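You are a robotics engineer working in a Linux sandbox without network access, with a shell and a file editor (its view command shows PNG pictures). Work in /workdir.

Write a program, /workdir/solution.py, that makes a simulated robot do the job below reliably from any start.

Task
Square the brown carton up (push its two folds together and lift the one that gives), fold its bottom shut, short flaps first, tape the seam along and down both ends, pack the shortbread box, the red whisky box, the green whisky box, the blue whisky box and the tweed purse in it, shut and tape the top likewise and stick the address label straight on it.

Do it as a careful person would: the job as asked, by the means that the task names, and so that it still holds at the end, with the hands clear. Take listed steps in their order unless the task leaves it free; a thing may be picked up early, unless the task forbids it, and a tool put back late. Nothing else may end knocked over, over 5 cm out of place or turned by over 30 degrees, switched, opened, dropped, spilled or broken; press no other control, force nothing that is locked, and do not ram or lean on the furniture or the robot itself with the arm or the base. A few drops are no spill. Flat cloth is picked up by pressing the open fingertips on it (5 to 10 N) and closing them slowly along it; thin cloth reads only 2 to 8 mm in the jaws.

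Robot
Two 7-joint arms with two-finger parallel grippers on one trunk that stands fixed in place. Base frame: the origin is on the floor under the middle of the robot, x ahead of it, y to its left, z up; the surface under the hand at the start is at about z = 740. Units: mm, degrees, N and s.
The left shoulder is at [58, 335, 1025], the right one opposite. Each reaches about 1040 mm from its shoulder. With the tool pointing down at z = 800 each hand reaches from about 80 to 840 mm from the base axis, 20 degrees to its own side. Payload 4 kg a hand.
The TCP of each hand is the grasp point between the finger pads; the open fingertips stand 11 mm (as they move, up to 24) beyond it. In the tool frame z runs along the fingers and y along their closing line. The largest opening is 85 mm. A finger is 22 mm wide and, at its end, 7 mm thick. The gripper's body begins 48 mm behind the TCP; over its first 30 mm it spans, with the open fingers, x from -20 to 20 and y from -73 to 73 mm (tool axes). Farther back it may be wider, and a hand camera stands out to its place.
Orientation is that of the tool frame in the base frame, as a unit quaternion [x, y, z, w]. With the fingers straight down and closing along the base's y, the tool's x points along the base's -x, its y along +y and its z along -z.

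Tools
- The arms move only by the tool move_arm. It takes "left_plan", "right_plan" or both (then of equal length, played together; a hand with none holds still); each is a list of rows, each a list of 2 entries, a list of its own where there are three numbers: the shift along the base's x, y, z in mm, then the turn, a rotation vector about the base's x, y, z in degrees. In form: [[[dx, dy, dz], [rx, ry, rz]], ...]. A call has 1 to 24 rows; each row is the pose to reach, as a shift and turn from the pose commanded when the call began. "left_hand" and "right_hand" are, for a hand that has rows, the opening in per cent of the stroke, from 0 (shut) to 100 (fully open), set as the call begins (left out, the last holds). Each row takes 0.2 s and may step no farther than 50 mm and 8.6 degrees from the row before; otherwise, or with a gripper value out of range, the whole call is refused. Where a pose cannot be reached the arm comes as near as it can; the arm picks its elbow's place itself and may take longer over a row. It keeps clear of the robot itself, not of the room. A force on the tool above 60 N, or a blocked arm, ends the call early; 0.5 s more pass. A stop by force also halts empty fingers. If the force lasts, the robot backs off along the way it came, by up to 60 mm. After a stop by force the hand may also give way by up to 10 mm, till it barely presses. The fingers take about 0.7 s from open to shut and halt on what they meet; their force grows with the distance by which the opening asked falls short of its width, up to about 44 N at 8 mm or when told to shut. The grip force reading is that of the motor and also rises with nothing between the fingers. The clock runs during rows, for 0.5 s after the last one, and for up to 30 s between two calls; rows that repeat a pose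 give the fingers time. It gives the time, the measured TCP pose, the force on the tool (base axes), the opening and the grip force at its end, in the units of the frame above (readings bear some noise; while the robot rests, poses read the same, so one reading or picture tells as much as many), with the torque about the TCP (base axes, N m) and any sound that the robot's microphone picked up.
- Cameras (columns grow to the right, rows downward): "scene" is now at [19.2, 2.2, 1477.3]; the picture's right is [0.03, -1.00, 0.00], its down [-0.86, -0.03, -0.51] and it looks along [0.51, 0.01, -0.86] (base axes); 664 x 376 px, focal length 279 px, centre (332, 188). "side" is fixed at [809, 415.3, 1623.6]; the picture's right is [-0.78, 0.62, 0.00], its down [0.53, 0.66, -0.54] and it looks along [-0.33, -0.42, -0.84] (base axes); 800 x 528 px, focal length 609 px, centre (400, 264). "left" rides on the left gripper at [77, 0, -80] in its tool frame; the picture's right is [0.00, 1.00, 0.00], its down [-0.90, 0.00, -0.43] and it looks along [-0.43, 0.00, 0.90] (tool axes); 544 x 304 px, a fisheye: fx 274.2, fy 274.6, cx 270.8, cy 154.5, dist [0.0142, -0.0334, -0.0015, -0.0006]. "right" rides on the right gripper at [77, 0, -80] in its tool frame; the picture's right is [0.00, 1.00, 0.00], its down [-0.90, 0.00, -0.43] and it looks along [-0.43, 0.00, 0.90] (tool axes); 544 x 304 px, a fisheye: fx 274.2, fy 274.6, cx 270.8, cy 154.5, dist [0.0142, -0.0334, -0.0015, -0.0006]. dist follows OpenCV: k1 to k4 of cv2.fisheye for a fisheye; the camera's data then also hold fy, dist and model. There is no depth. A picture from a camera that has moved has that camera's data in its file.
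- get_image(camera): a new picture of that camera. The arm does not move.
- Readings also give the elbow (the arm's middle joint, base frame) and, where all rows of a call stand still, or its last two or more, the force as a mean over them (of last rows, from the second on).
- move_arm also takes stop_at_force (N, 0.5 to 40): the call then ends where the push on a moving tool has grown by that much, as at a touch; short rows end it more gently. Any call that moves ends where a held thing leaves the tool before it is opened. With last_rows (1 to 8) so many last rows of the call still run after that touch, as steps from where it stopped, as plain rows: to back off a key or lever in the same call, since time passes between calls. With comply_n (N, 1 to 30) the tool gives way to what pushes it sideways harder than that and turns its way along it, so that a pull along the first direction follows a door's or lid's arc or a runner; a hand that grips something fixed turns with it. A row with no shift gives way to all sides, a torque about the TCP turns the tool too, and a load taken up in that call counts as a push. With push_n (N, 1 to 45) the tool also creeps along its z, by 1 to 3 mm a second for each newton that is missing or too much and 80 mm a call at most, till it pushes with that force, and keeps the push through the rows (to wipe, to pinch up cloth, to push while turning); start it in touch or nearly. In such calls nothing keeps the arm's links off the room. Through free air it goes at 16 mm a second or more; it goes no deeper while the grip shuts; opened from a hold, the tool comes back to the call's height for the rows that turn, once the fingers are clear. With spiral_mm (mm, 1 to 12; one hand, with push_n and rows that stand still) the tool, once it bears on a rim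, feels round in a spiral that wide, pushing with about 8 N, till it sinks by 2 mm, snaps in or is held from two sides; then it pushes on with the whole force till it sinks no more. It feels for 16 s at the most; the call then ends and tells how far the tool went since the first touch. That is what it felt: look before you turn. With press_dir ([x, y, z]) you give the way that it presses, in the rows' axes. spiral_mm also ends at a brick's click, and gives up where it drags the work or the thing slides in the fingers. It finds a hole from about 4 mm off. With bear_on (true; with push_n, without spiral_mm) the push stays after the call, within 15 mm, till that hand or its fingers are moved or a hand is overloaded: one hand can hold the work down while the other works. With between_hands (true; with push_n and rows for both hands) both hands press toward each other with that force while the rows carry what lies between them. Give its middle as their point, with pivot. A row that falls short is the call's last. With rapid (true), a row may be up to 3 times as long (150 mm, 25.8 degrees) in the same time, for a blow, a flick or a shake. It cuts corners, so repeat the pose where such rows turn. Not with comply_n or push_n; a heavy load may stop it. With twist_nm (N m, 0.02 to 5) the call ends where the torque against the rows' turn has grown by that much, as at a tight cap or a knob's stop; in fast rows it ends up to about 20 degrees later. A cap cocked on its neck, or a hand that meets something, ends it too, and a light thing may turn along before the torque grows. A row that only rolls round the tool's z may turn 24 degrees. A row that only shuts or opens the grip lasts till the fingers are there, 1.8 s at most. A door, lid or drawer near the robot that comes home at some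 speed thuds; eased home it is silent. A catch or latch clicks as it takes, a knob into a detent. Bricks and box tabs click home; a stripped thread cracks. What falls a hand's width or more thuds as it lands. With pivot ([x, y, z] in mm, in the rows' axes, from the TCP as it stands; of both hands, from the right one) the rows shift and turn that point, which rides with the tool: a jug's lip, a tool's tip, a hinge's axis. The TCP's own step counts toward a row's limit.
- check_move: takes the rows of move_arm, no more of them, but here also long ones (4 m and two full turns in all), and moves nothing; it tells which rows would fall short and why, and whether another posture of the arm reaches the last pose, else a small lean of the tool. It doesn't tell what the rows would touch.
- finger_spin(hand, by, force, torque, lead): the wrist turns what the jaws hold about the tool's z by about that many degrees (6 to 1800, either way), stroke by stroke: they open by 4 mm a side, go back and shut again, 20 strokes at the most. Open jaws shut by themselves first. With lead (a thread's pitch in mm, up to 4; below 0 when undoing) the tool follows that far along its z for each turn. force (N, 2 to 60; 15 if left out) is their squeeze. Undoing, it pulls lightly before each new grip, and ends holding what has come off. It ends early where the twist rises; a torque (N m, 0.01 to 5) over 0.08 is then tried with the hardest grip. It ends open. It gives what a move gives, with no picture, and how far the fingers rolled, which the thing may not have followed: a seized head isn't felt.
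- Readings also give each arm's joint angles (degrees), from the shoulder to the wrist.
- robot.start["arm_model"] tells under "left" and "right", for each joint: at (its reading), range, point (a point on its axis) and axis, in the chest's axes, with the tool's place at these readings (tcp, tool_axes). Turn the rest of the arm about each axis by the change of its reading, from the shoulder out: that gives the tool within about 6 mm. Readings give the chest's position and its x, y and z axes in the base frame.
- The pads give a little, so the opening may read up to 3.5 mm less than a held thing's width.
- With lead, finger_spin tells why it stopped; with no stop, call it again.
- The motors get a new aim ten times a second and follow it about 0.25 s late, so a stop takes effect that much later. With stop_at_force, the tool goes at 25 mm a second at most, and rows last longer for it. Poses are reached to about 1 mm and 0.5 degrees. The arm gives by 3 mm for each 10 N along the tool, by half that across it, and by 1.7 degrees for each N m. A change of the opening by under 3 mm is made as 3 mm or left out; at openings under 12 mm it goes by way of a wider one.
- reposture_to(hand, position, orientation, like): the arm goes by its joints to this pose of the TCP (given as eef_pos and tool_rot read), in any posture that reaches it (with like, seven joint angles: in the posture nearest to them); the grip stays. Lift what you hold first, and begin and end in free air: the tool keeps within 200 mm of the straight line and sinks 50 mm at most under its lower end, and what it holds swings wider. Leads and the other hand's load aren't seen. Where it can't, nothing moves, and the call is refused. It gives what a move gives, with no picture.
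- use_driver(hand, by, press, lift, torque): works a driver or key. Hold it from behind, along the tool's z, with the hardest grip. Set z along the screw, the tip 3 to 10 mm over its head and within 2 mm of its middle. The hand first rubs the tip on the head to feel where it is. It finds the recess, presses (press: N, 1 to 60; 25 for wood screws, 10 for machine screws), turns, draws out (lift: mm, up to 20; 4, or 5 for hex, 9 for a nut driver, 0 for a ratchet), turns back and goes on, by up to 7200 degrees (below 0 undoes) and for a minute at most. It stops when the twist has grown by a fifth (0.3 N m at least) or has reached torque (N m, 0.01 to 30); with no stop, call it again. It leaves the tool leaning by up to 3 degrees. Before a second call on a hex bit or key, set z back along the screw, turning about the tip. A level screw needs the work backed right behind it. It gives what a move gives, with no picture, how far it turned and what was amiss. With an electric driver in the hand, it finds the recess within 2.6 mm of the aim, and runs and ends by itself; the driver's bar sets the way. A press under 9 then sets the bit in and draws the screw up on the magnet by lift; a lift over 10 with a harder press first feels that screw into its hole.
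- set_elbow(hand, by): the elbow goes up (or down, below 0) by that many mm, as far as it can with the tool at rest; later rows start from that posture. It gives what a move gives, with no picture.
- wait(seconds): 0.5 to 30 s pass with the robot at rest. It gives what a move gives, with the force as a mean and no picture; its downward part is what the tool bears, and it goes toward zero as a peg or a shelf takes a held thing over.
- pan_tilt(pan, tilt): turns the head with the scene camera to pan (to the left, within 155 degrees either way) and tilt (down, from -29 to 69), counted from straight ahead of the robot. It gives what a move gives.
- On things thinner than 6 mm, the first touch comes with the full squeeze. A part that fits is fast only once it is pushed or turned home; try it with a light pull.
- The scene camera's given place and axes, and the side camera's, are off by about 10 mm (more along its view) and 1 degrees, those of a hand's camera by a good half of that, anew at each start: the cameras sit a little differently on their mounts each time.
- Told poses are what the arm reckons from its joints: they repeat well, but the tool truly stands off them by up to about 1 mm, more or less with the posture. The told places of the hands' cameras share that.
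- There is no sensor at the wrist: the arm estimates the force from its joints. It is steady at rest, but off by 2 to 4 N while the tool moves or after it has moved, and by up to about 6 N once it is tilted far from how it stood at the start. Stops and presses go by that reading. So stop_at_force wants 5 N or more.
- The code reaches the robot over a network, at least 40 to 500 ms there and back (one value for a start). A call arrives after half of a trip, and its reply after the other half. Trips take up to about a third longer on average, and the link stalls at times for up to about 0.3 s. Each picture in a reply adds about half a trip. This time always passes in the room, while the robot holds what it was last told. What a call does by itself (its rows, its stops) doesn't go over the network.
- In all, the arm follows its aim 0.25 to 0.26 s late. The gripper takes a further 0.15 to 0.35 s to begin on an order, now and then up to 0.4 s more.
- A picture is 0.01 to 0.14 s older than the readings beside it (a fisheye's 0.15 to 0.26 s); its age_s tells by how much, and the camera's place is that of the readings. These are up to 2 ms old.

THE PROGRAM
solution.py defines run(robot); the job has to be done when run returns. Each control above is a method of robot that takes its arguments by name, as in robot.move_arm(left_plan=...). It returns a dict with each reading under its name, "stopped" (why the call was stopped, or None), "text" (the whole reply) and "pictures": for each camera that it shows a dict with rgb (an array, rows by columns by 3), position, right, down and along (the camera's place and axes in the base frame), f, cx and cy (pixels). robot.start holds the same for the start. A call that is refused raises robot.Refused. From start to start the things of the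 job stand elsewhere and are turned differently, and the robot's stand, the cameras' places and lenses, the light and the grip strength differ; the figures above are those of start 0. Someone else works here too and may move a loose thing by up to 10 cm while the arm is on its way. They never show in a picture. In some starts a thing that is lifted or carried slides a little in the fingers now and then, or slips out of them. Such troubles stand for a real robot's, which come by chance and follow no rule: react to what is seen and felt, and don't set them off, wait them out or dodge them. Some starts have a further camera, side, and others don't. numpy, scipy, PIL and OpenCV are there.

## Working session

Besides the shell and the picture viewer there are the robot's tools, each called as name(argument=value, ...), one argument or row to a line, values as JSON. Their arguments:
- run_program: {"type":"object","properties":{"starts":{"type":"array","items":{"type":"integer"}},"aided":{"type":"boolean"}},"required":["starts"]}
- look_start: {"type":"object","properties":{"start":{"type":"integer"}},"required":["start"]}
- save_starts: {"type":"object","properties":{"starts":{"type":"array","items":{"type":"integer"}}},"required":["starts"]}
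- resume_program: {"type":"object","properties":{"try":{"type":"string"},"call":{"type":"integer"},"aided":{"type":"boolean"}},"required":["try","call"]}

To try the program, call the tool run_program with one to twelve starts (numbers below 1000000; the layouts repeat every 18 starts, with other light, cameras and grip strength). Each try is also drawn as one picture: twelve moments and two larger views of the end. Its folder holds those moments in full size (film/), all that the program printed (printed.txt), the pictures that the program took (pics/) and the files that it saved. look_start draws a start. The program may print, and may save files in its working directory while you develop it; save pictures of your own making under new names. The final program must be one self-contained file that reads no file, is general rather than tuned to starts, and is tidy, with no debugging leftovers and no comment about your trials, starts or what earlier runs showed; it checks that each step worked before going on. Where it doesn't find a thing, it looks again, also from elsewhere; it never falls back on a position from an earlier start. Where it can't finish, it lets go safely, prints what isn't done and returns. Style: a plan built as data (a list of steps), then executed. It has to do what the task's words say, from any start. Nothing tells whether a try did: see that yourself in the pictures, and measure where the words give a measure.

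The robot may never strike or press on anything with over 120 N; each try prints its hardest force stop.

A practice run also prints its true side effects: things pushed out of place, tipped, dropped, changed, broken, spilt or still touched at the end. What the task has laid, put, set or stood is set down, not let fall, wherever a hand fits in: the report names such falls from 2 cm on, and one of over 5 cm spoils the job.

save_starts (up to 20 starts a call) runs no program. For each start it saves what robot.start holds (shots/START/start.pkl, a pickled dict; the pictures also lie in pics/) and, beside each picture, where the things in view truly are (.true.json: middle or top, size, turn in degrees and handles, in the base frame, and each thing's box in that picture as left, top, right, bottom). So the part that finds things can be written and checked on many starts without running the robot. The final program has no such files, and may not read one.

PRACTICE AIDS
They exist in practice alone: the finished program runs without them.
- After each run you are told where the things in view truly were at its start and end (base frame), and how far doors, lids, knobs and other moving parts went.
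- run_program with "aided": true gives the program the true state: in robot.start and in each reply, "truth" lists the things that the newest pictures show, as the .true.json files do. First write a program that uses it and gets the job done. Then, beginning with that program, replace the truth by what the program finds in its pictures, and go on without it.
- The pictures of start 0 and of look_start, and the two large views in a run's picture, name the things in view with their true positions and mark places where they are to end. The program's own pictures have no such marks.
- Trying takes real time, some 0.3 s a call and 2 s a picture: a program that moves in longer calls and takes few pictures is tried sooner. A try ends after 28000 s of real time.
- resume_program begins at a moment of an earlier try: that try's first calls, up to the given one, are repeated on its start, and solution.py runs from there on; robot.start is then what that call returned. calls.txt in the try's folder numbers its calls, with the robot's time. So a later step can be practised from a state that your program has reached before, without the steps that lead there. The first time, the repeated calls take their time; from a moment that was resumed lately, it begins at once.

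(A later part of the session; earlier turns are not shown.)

View /workdir/v/a.png

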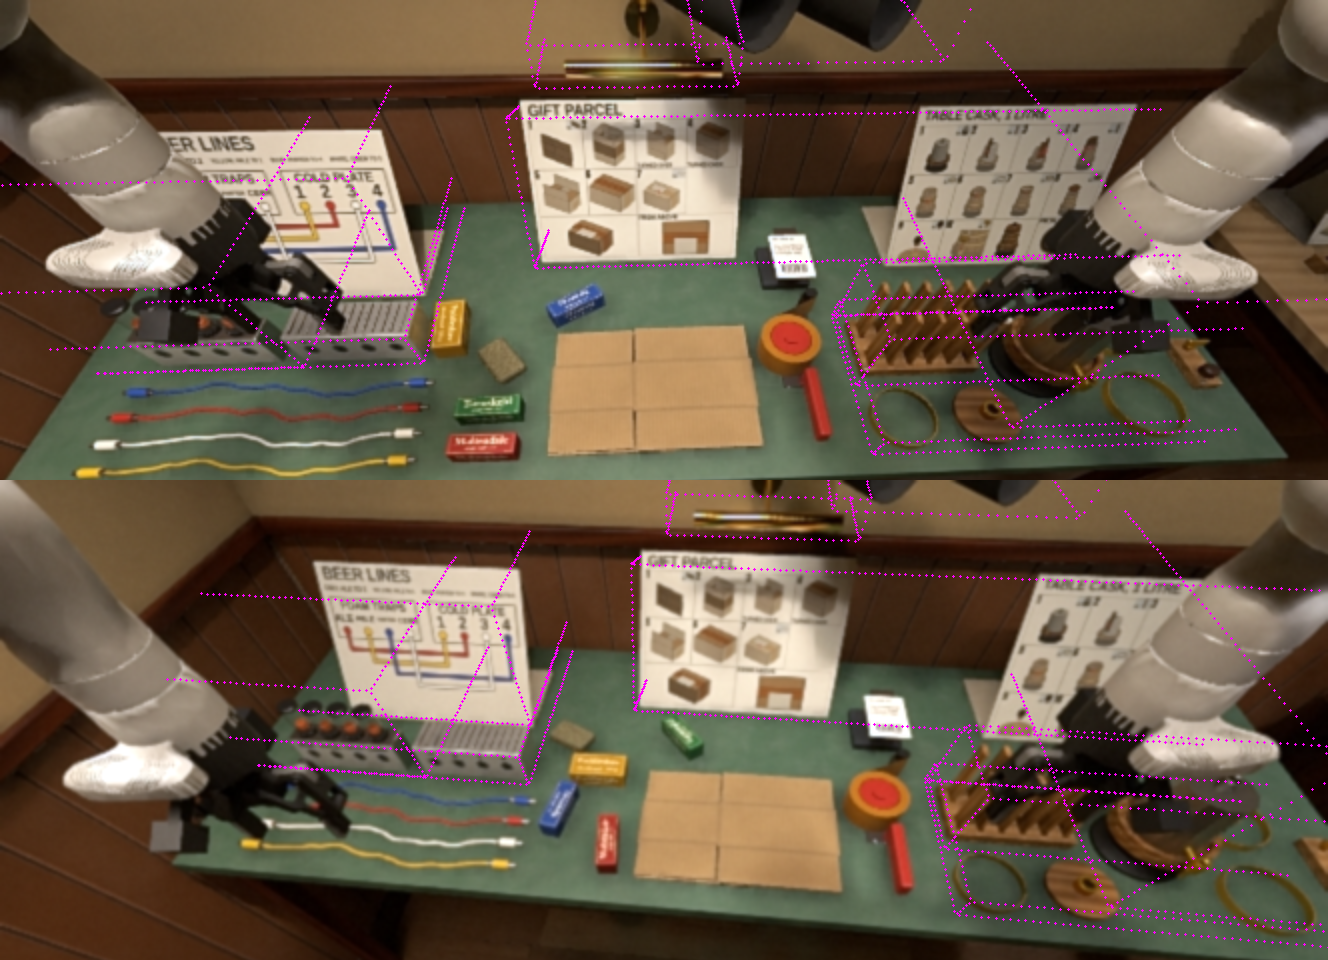

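```bash
cd /workdir && cat v/mock.txt | cut -c1-400 | head -80; ls src; wc -l src/*.py; cat mk.py
```

```text
a_core.py
b_fit.py
b_truth.py
b_vision.py
c_job.py
dev.py
   446 src/a_core.py
   258 src/b_fit.py
   124 src/b_truth.py
   300 src/b_vision.py
   821 src/c_job.py
   166 src/dev.py
  2115 total
# mk.py [run:step[>from]] [stop=name] [k=json...]: builds solution.py for development
import sys,json,glob,re,os
cfg={'gun':1,'goods':1,'loud':0,'flaps':'bt'}
open('/workdir/solution.py','w').write('def run(robot): print("BUILD FAILED")\n')
for a in sys.argv[1:]:
    if '=' in a:
        k,v=a.split('=',1)
        try: cfg[k]=json.loads(v)
        except Exception: cfg[k]=v
    else:
        run,step=a.split(':'); step,_,frm=step.partition('>'); run,_,st=run.partition('.'); d=glob.glob(f'/workdir/runs/{int(run):03d}_start{st or "*"}')[0]
        cfg['state']=f'{d}/st_{step}.pkl'; cfg['from']=frm or step
        cfg['call']=int(re.search(rf'== {step} (?:from )?call (\d+)',''.join(open(p).read() for p in (d+'/printed.txt',d+'/out.txt') if os.path.exists(p))).group(1))
        m=re.search(rf'== {step} (?:from )?call \d+ t=([\d.]+)',''.join(open(p).read() for p in (d+'/printed.txt',d+'/out.txt') if os.path.exists(p)))
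        if m:
            C=[l.split() for l in open(d+'/calls.txt') if l[0].isdigit()]
            cfg['call']=int(min(C,key=lambda c:(abs(float(c[1])-float(m.group(1))),abs(int(c[0])-cfg['call'])))[0])
        print('resume',os.path.basename(d),cfg['call'])
json.dump(cfg,open('/workdir/dev.json','w'))
src=['a_core','b_fit','b_vision','c_job','dev']
open('/workdir/solution.py','w').write(''.join(open(f'/workdir/src/{f}.py').read() for f in src))
compile(open('/workdir/solution.py').read(),'solution.py','exec')
```

```bash
cd /workdir; ps aux | grep -c mock
```

```text
5
```

```bash
cd /workdir && cat src/a_core.py
```

```text
import re
from itertools import product

import cv2
import numpy as np
from scipy import ndimage
from scipy.spatial.transform import Rotation

X, Y, Z = np.eye(3)
HANDS = ("left", "right")
CAMERAS = ("scene", *HANDS)
SIDE = {"left": 1, "right": -1}
TABLE = 740.0
FURNITURE = [  # corners, counted from the table's front edge: depth, to the left, height
    ((0, -1200, -100), (900, 1200, 0)), ((690, -1200, 0), (900, 1200, 1200)),  # table and wall
    ((372, -400, 460), (900, -95, 580)), ((535, -180, 350), (900, 140, 410)),  # wall lamps
    ((425, 440, 0), (900, 1200, 275)), ((255, 400, 0), (900, 1200, 80)),  # other people's work
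    ((255, 620, 0), (900, 1200, 220)), ((40, -1200, 0), (340, -400, 50)),
    ((175, -1200, 0), (340, -408, 148)), ((80, -1200, 0), (900, -660, 340))]
LONG, SHORT, FLAP, CARD = 220.0, 150.0, 75.0, 3.0  # the carton, inside its walls
HALF = np.array([LONG / 2 + CARD, SHORT / 2 + CARD, 50.5])
GOODS = {"shortbread box": (110, 55, 36), "red whisky box": (110, 36, 36), "green whisky box": (110, 36, 36),
         "blue whisky box": (110, 36, 36), "tweed purse": (90, 56, 24)}


class Trouble(Exception):
    """A step did not work out."""


class Moved(Trouble):
    """A thing is no longer where the hands were about to take it."""


# ---------------------------------------------------------------- geometry

def vec(*v):
    return np.array(v, float)


def norm(v):
    return np.linalg.norm(v, axis=-1)


def unit(v):
    return v / norm(v)[..., None]


def sin(deg):
    return np.sin(np.radians(deg))


def cos(deg):
    return np.cos(np.radians(deg))


def wrap(deg, period=360):
    return (deg + period / 2) % period - period / 2


def turn(axis, deg):
    return Rotation.from_rotvec(unit(axis) * np.radians(deg)).as_matrix()


def axes(z, x):
    """Axes with this z, and with x as near to the given x as may be."""
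    z = unit(z)
    x = unit(x - z * (x @ z))
    return np.c_[x, np.cross(z, x), z]


def pose(p=(0, 0, 0), rot=np.eye(3)):
    out = np.eye(4)
    out[:3, :3], out[:3, 3] = rot, p
    return out


def flat_pose(x, y, yaw, z=TABLE):
    return pose((x, y, z), turn(Z, yaw))


def yaw_of(frame):
    return np.degrees(np.arctan2(frame[1, 0], frame[0, 0]))


def shifted(frame, by):
    return pose(by) @ frame


def at(frame, points):
    return np.asarray(points, float) @ frame[:3, :3].T + frame[:3, 3]


def inv(frame):
    return np.linalg.inv(frame)


def difference(a, b):
    """Shift (mm) and rotation vector (degrees) that lead from pose a to pose b."""
    spin = Rotation.from_matrix(b[:3, :3] @ a[:3, :3].T).as_rotvec()
    return b[:3, 3] - a[:3, 3], np.degrees(spin)


def between(a, b, part):
    shift, spin = difference(a, b)
    rot = Rotation.from_rotvec(np.radians(spin) * part).as_matrix()
    return pose(a[:3, 3] + shift * part, rot @ a[:3, :3])


def subdivide(paths, step, degrees):
    """Cuts paths of equal length into rows that stay in step with one another."""
    rows = [[] for _ in paths]
    for i in range(1, len(paths[0])):
        legs = [difference(p[i - 1], p[i]) for p in paths]
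        n = max(1, *(int(np.ceil(max(norm(s) / step, norm(r) / degrees) - 1e-6)) for s, r in legs))
        for out, p in zip(rows, paths):
            out += [between(p[i - 1], p[i], (j + 1) / n) for j in range(n)]
    return rows


def tip_reach(width):
    """How far the fingertips stand beyond the TCP at this opening."""
    return 23.5 - 0.92 * (56.9 - np.sqrt(57.15 ** 2 - (width / 2 - 5) ** 2))


def tip_pose(point, rot, width=0):
    """The tool's pose with the middle between its fingertips at this point."""
    return pose(point - rot[:, 2] * tip_reach(width), rot)


def viewpoint(eye, target, up):
    """The tool's pose in which its camera looks from eye at target."""
    along = unit(target - eye)
    return pose(eye, axes(along, np.cross(along, up))) @ inv(pose((77, 0, -80), axes(vec(-0.43, 0, 0.9), Y)))


# ---------------------------------------------------------------- arm model

LOW = vec(-175, -126, -175, 12, -175, -117, -175)
HIGH = vec(175, 126, 175, 145, 175, 117, 175)
SENSE = {"left": vec(-1, 1, 1, 1, 1, 1, 1), "right": vec(1, 1, -1, 1, -1, 1, -1)}
SHOULDER = {"left": vec(60, 330, 1025), "right": vec(60, -330, 1025)}
UPPER_ARM, FOREARM, HAND = 420.8, 314.4, 309.5
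FLANGE = np.diag([-1.0, -1.0, 1.0])
HAND_BALLS = np.array([  # x, y, z and radius in the tool frame
    (0, 30, 0, 22), (0, -30, 0, 22), (0, 48, -55, 26), (0, -48, -55, 26), (0, 0, -85, 42),
    (78, 0, -97, 26), (-36, 0, -103, 26), (55, 22, -155, 34), (55, -22, -155, 34),
    (0, 0, -135, 42), (0, 0, -190, 46), (0, 0, -250, 48)], float)


def joint_turn(angle, about_y):
    c, s, o, i = np.cos(angle), np.sin(angle), 0 * angle, 0 * angle + 1
    terms = [c, o, s, o, i, o, -s, o, c] if about_y else [c, -s, o, s, c, o, o, o, i]
    return np.stack(terms, -1).reshape(np.shape(angle) + (3, 3))


def forward(hand, q):
    """TCP, tool axes, elbow, wrist and joint axes for any array of postures."""
    angle = np.radians(q) * SENSE[hand]
    rot, links, joint_axes = np.eye(3), [], []
    for j in range(7):
        rot = rot @ joint_turn(angle[..., j], j % 2)
        links.append(rot[..., 2])
        joint_axes.append(rot[..., 1 if j % 2 else 2] * SENSE[hand][j])
    elbow = SHOULDER[hand] + UPPER_ARM * links[1]
    wrist = elbow + FOREARM * links[3]
    return wrist + HAND * links[6], rot @ FLANGE, elbow, wrist, np.stack(joint_axes, -2)


def tool_at(hand, q):
    return pose(*forward(hand, q)[:2])


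def postures(hand, goal, step=6):
    """All postures within the joint ranges that give this pose, one per step of the elbow."""
    span = goal[:3, 3] - HAND * goal[:3, 2] - SHOULDER[hand]
    d = norm(span)
    bend = (d * d - UPPER_ARM ** 2 - FOREARM ** 2) / (2 * UPPER_ARM * FOREARM)
    if abs(bend) > 1:
        return np.zeros((0, 7))
    swing = np.radians(np.arange(-180, 180, step))[:, None]
    ring = axes(span, Z + 1e-6 * X)
    along = (UPPER_ARM ** 2 + d * d - FOREARM ** 2) / (2 * d)
    out = np.sqrt(UPPER_ARM ** 2 - along ** 2) * (np.cos(swing) * ring[:, 0] + np.sin(swing) * ring[:, 1])
    upper = (along * ring[:, 2] + out) / UPPER_ARM
    fore = (span - upper * UPPER_ARM) / FOREARM
    q4 = np.full(len(upper), np.arccos(bend))
    q2, q1 = np.arccos(np.clip(upper[:, 2], -1, 1)), np.arctan2(upper[:, 1], upper[:, 0])
    rot = joint_turn(q1, 0) @ joint_turn(q2, 1)
    local = np.einsum("nji,nj->ni", rot, fore)
    q3 = np.arctan2(local[:, 1], local[:, 0])
    rest = (rot @ joint_turn(q3, 0) @ joint_turn(q4, 1)).transpose(0, 2, 1) @ goal[:3, :3] @ FLANGE
    found = []
    for s in (1, -1):
        q5 = np.arctan2(s * rest[:, 1, 2], s * rest[:, 0, 2])
        q6 = s * np.arccos(np.clip(rest[:, 2, 2], -1, 1))
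        q7 = np.arctan2(s * rest[:, 2, 1], -s * rest[:, 2, 0])
        found.append(np.degrees(np.stack([q1, q2, q3, q4, q5, q6, q7], -1)) * SENSE[hand])
    q = np.concatenate(found)
    return q[joint_margin(q) >= 0]


def follow(hand, q, rows):
    """The postures through which rows take the arm, and by how much it misses them."""
    track, miss = [q], np.zeros(q.shape[:-1])
    for row in rows:
        for _ in range(3):
            tcp, rot, elbow, wrist, joint_axes = forward(hand, q)
            pivots = np.stack([SHOULDER[hand] + 0 * elbow] * 3 + [elbow] * 2 + [wrist] * 2, -2)
            jac = np.concatenate([np.cross(joint_axes, tcp[..., None, :] - pivots) / 300, joint_axes], -1)
            spin = np.cross(np.swapaxes(rot, -1, -2), row[:3, :3].T).sum(-2) / 2
            error = np.concatenate([(row[:3, 3] - tcp) / 300, spin], -1)
            gram = np.swapaxes(jac, -1, -2) @ jac + 1e-3 * np.eye(6)
            q = q + np.degrees(jac @ np.linalg.solve(gram, error[..., None]))[..., 0]
        track.append(q)
        miss = np.maximum(miss, 300 * norm(error))
    return np.array(track), miss


def joint_margin(q):
    return np.minimum(q - LOW, HIGH - q).min(-1)


def arm_balls(hand, q, load=()):
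    """Balls that cover the links (the first ten), the hand and what it holds."""
    tcp, rot, elbow, wrist, _ = forward(hand, q)
    links = [SHOULDER[hand] + (elbow - SHOULDER[hand]) * f for f in (0.35, 0.55, 0.75, 1)]
    links += [elbow + (wrist - elbow) * f for f in (0.22, 0.42, 0.62, 0.8, 1)] + [wrist + 55 * rot[..., 2]]
    carried = np.vstack([HAND_BALLS, *load])
    held = tcp[..., None, :] + carried[:, :3] @ np.swapaxes(rot, -1, -2)
    radii = np.r_[55, 55, 58, 68, 52, 48, 48, 50, 60, 48, carried[:, 3]]
    return np.concatenate([np.stack(links, -2), held], -2), radii


def block(frame, low, high):
    """An obstacle: the space between two corners given in a frame."""
    low, high = vec(*low), vec(*high)
    return inv(frame @ pose((low + high) / 2)), (high - low) / 2


def distance_to(blocks, points):
    least = np.full(points.shape[:-1], 1e3)
    for into, half in blocks:
        d = np.abs(at(into, points)) - half
        least = np.minimum(least, norm(np.maximum(d, 0)) + np.minimum(d.max(-1), 0))
    return least


OWN_BODY = [block(pose(), (-60, -45, 700), (45, 45, 1420)), block(pose(), (-70, -100, 1420), (70, 100, 1560)),
            block(pose(), (-200, -420, 600), (140, 420, 745))]
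OUT_OF_BOUNDS = [block(pose(), (150, -1200, 600), (1200, 1200, TABLE + 40)),
                 block(pose(), (800, -1200, 1250), (1200, 1200, 2000)),
                 block(pose(), (-900, -1200, 1650), (1200, 1200, 2400))]


# ---------------------------------------------------------------- moving the arms

class Arms:
    """Moves the arms to absolute poses, in postures that keep clear of the obstacles."""

    def __init__(self, robot):
        self.robot, self.state = robot, robot.start
        self.aim = {h: self.tool(h) for h in HANDS}
        self.load = {h: [] for h in HANDS}  # balls that cover what a hand holds
        self.random = np.random.default_rng(0)

    def tool(self, hand):
        return pose(self.state[hand + "_eef_pos"], Rotation.from_quat(self.state[hand + "_tool_rot"]).as_matrix())

    def joints(self, hand):
        return vec(*self.state[hand + "_joint angles"])

    def force(self, hand):
        return vec(*self.state[hand + "_ft_force"])

    def width(self, hand):
        return self.state[hand + "_grip_width"]

    def wait(self, seconds):
        self.state = self.robot.wait(seconds=seconds)

    def grip(self, **widths):
        self.move(**{h: self.aim[h] for h in widths}, **{h + "_width": w for h, w in widths.items()}, hold=3)

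    def move(self, left=None, right=None, left_width=None, right_width=None, step=40, degrees=7, hold=0,
             may_stop=False, **options):
        """Runs through the given poses. Returns why it stopped, which is trouble unless may_stop."""
        goals = {h: g if isinstance(g, list) else [g] for h, g in zip(HANDS, (left, right)) if g is not None}
        rows = subdivide([[self.aim[h], *g] for h, g in goals.items()], step, degrees)
        rows = {h: r + r[-1:] * hold for h, r in zip(goals, rows)}
        grips = {h + "_hand": float(np.clip(w / 0.85, 0, 100))
                 for h, w in zip(HANDS, (left_width, right_width)) if w is not None}
        stopped = None
        while not stopped and all(rows.values()):
            plans = {h + "_plan": [[v.tolist() for v in difference(self.aim[h], row)] for row in r[:24]]
                     for h, r in rows.items()}
            self.state = self.robot.move_arm(**plans, **grips, **options)
            stopped, done, grips = self.state["stopped"], 24, {}
            self.report()
            for h, r in rows.items():
                self.aim[h] = r[:24][-1]
                off = norm(self.aim[h][:3, 3] - self.tool(h)[:3, 3])
                if off > 15 and not stopped and "push_n" not in options:
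                    stopped = f"the {h} hand fell short"
                if stopped or "push_n" in options or (off > 2 and norm(self.force(h)) < 5):
                    self.aim[h] = self.tool(h)
            if stopped and "left the tool" in stopped and not any(self.load[h] for h in rows):
                stopped, done = None, max(1, int(re.search(r"row (\d+)", self.state["text"]).group(1)) - 1)
                done = min(done, len(next(iter(rows.values()))))
                rest = subdivide([[self.aim[h], *r[done:]] for h, r in rows.items()], 49, 8.4)
                rows, done = dict(zip(rows, rest)), 0
            rows = {h: r[done:] for h, r in rows.items()}
        if stopped and not may_stop:
            raise Trouble(stopped)
        return stopped

    def report(self):
        pass

    def gaps(self, hand, q, links_only=False, other_arm=True):
        """For the arm in these postures, the gap between each of its balls and anything else."""
        centres, radii = arm_balls(hand, q, self.load[hand])
        other = HANDS[hand == "left"]
        blocks = OWN_BODY + [block(pose(SHOULDER[other]), (-45, -45, -290), (45, 45, 45))] + self.obstacles()
        if links_only:
            centres, radii = centres[..., :10, :], radii[:10]
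        else:
            blocks += OUT_OF_BOUNDS
        gaps = distance_to(blocks, centres)
        own_base = [block(pose(SHOULDER[hand]), (-45, -45, -290), (45, 45, 45))]
        gaps[..., 6:] = np.minimum(gaps[..., 6:], distance_to(own_base, centres[..., 6:, :]))
        if other_arm:
            theirs, their_radii = arm_balls(other, self.joints(other), self.load[other])
            squares = (centres ** 2).sum(-1)[..., None] - 2 * centres @ theirs.T + (theirs ** 2).sum(-1)
            gaps = np.minimum(gaps, (np.sqrt(np.abs(squares)) - their_radii).min(-1))
        return gaps - radii

    def clearance(self, *arguments, **options):
        return self.gaps(*arguments, **options).min(-1)

    def rate(self, hand, path, push=None, lane=()):
        """Postures to begin a path in, the best first, and their costs; under 100 is sound.

        At the path's end the arm is to be strong along push, and to leave the blocks of lane free."""
        q = postures(hand, path[0])
        if not len(q):
            return q, np.array([1e4])
        track, miss = follow(hand, q, subdivide([path], 45, 9)[0])
        _, rot, elbow, _, joint_axes = forward(hand, track)
        outward = SIDE[hand] * elbow[..., 1]
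        cost = 0.25 * np.maximum(0, 24 - joint_margin(track).min(0)) ** 2 + 10 * np.maximum(0, miss - 1)
        cost += 0.08 * np.maximum(0, 35 - self.clearance(hand, track, True, False).min(0)) ** 2
        cost += 0.1 * np.maximum(0, 330 - outward).max(0) + 0.02 * np.maximum(0, outward - 450).max(0)
        cost += 0.05 * np.maximum(0, 1150 - elbow[..., 2]).max(0) + 0.1 * np.maximum(0, -elbow[..., 0]).max(0)
        cost += 0.5 * np.maximum(0, np.abs(np.diff(track, axis=0)).max((0, 2), initial=0) - 12)
        if lane:
            centres, radii = arm_balls(hand, track[-1])
            cost += 0.05 * np.maximum(0, 50 - (distance_to(lane, centres) - radii)[:, :10].min(1)) ** 2
        if push is not None:
            lever = np.abs(np.cross(joint_axes[-1, :, 4:6], (HAND + 24) * rot[-1, :, None, :, 2]) @ push).max(-1)
            cost += 3 * np.maximum(0, 50 - 9000 / lever)
        order = np.argsort(cost + 0.15 * np.abs(q - self.joints(hand)).max(1))
        return q[order], cost[order]

    def route(self, hand, goal):
        """Postures that lead to the goal by straight joint moves which keep clear, or None."""
        ends = np.array([self.joints(hand), goal])
        end_gaps = self.gaps(hand, ends)
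        end_gaps = np.minimum(end_gaps, np.maximum(6, end_gaps.min(1, keepdims=True)))

        def free(a, b):
            q = np.linspace(a, b, int(np.abs(a - b).max() / 6) + 4)[1:-1]
            away = np.abs(q[..., None, :] - ends).max(-1, keepdims=True)
            return (self.gaps(hand, q) >= np.minimum(22, (end_gaps - 4 + 0.6 * away).min(-2))).all((0, -1))

        if free(ends[0], ends[1]):
            return [goal]
        ready = vec(-10, 10, -10 * SIDE[hand], 105, 0, 62, 0)
        trees = [[[q]] for q in ends]
        for spread in (8, 12, 20, 20, 30, 30, 40, 40, 50, 50) * 2:
            seeds = [np.array([branch[-1] for branch in tree]) for tree in trees]
            a, b = (s[self.random.integers(len(s), size=150)] for s in seeds)
            via = a + (b - a) * self.random.uniform(-0.2, 1.2, (150, 1)).clip(0, 1)
            via += (ready - via) * self.random.random((150, 1)) ** 2 * (1, 1, 1, 1, 1, 1, 0)
            via = np.clip(via + self.random.normal(0, spread, via.shape), LOW + 10, HIGH - 10)
            via = via[self.clearance(hand, via) > 25]
            if not len(via):
                continue
            nearest = [norm(via[:, None] - s).argmin(1) for s in seeds]
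            linked = [free(s[n], via) for s, n in zip(seeds, nearest)]
            ways = [trees[0][nearest[0][i]] + [via[i]] + trees[1][nearest[1][i]][::-1]
                    for i in np.flatnonzero(linked[0] & linked[1])]
            if ways:
                way = min(ways, key=lambda w: norm(np.diff(w, axis=0)).sum())
                for i in range(len(way) - 2, 0, -1):
                    if free(way[i - 1], way[i + 1]):
                        del way[i]
                return way[1:]
            for tree, near, ok in zip(trees, nearest, linked):
                tree += [tree[near[i]] + [via[i]] for i in np.flatnonzero(ok)]
        return None

    def reposture(self, hand, q, goal=None, splits=2):
        """A straight joint move, cut into pieces along which the tool stays near a straight line."""
        start = self.joints(hand)
        tcp = forward(hand, np.linspace(start, q, 15))[0]
        bow = norm(tcp - np.linspace(tcp[0], tcp[-1], 15)).max()
        if bow < 150 and tcp[:, 2].min() > min(tcp[0, 2], tcp[-1, 2]) - 30:
            end = tool_at(hand, q) if goal is None else goal
            try:
                self.state = self.robot.reposture_to(hand=hand, position=end[:3, 3].tolist(), like=q.tolist(),
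                                                     orientation=Rotation.from_matrix(end[:3, :3]).as_quat().tolist())
            except self.robot.Refused:
                splits -= 1
            else:
                self.report()
                self.aim[hand] = self.tool(hand)
                if self.state["stopped"]:
                    raise Trouble(self.state["stopped"])
                return goal is not None or norm(forward(hand, self.joints(hand))[2] - forward(hand, q)[2]) < 50
        return splits >= 0 and self.reposture(hand, start + 0.45 * (q - start), None, splits) \
            and self.reposture(hand, q, goal, splits)

    def travel(self, hand, *path, then=(), **needs):
        """Goes to the first pose of a path, in a posture from which the rest of it can be followed."""
        q, cost = self.rate(hand, list(path), **needs)
        if len(then) and len(q):
            cost = cost + 0.4 * np.abs(q - then).max(1)
            q, cost = q[np.argsort(cost)], np.sort(cost)
        for goal in list(q[cost < min(cost[0] + 40, 500)][:3]) * 2 if len(q) else ():
            legs = self.route(hand, goal)
            if legs and all(self.reposture(hand, via) for via in legs[:-1]) and self.reposture(hand, goal, path[0]):
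                return
        raise Trouble(f"the {hand} arm finds no way")

    def travel_both(self, paths):
        q = self.rate("left", paths["left"])[0][:1]
        if (self.clearance("left", q) < np.minimum(10, self.clearance("left", q, other_arm=False))).any():
            self.park("right")
        for h in HANDS:
            self.travel(h, *paths[h])

    def park(self, *hands):
        for h in hands:
            rest = pose((330, SIDE[h] * 400, 1080), axes(-Z, -X))
            if norm(self.tool(h)[:3, 3] - rest[:3, 3]) > 20:
                self.travel(h, rest)
```

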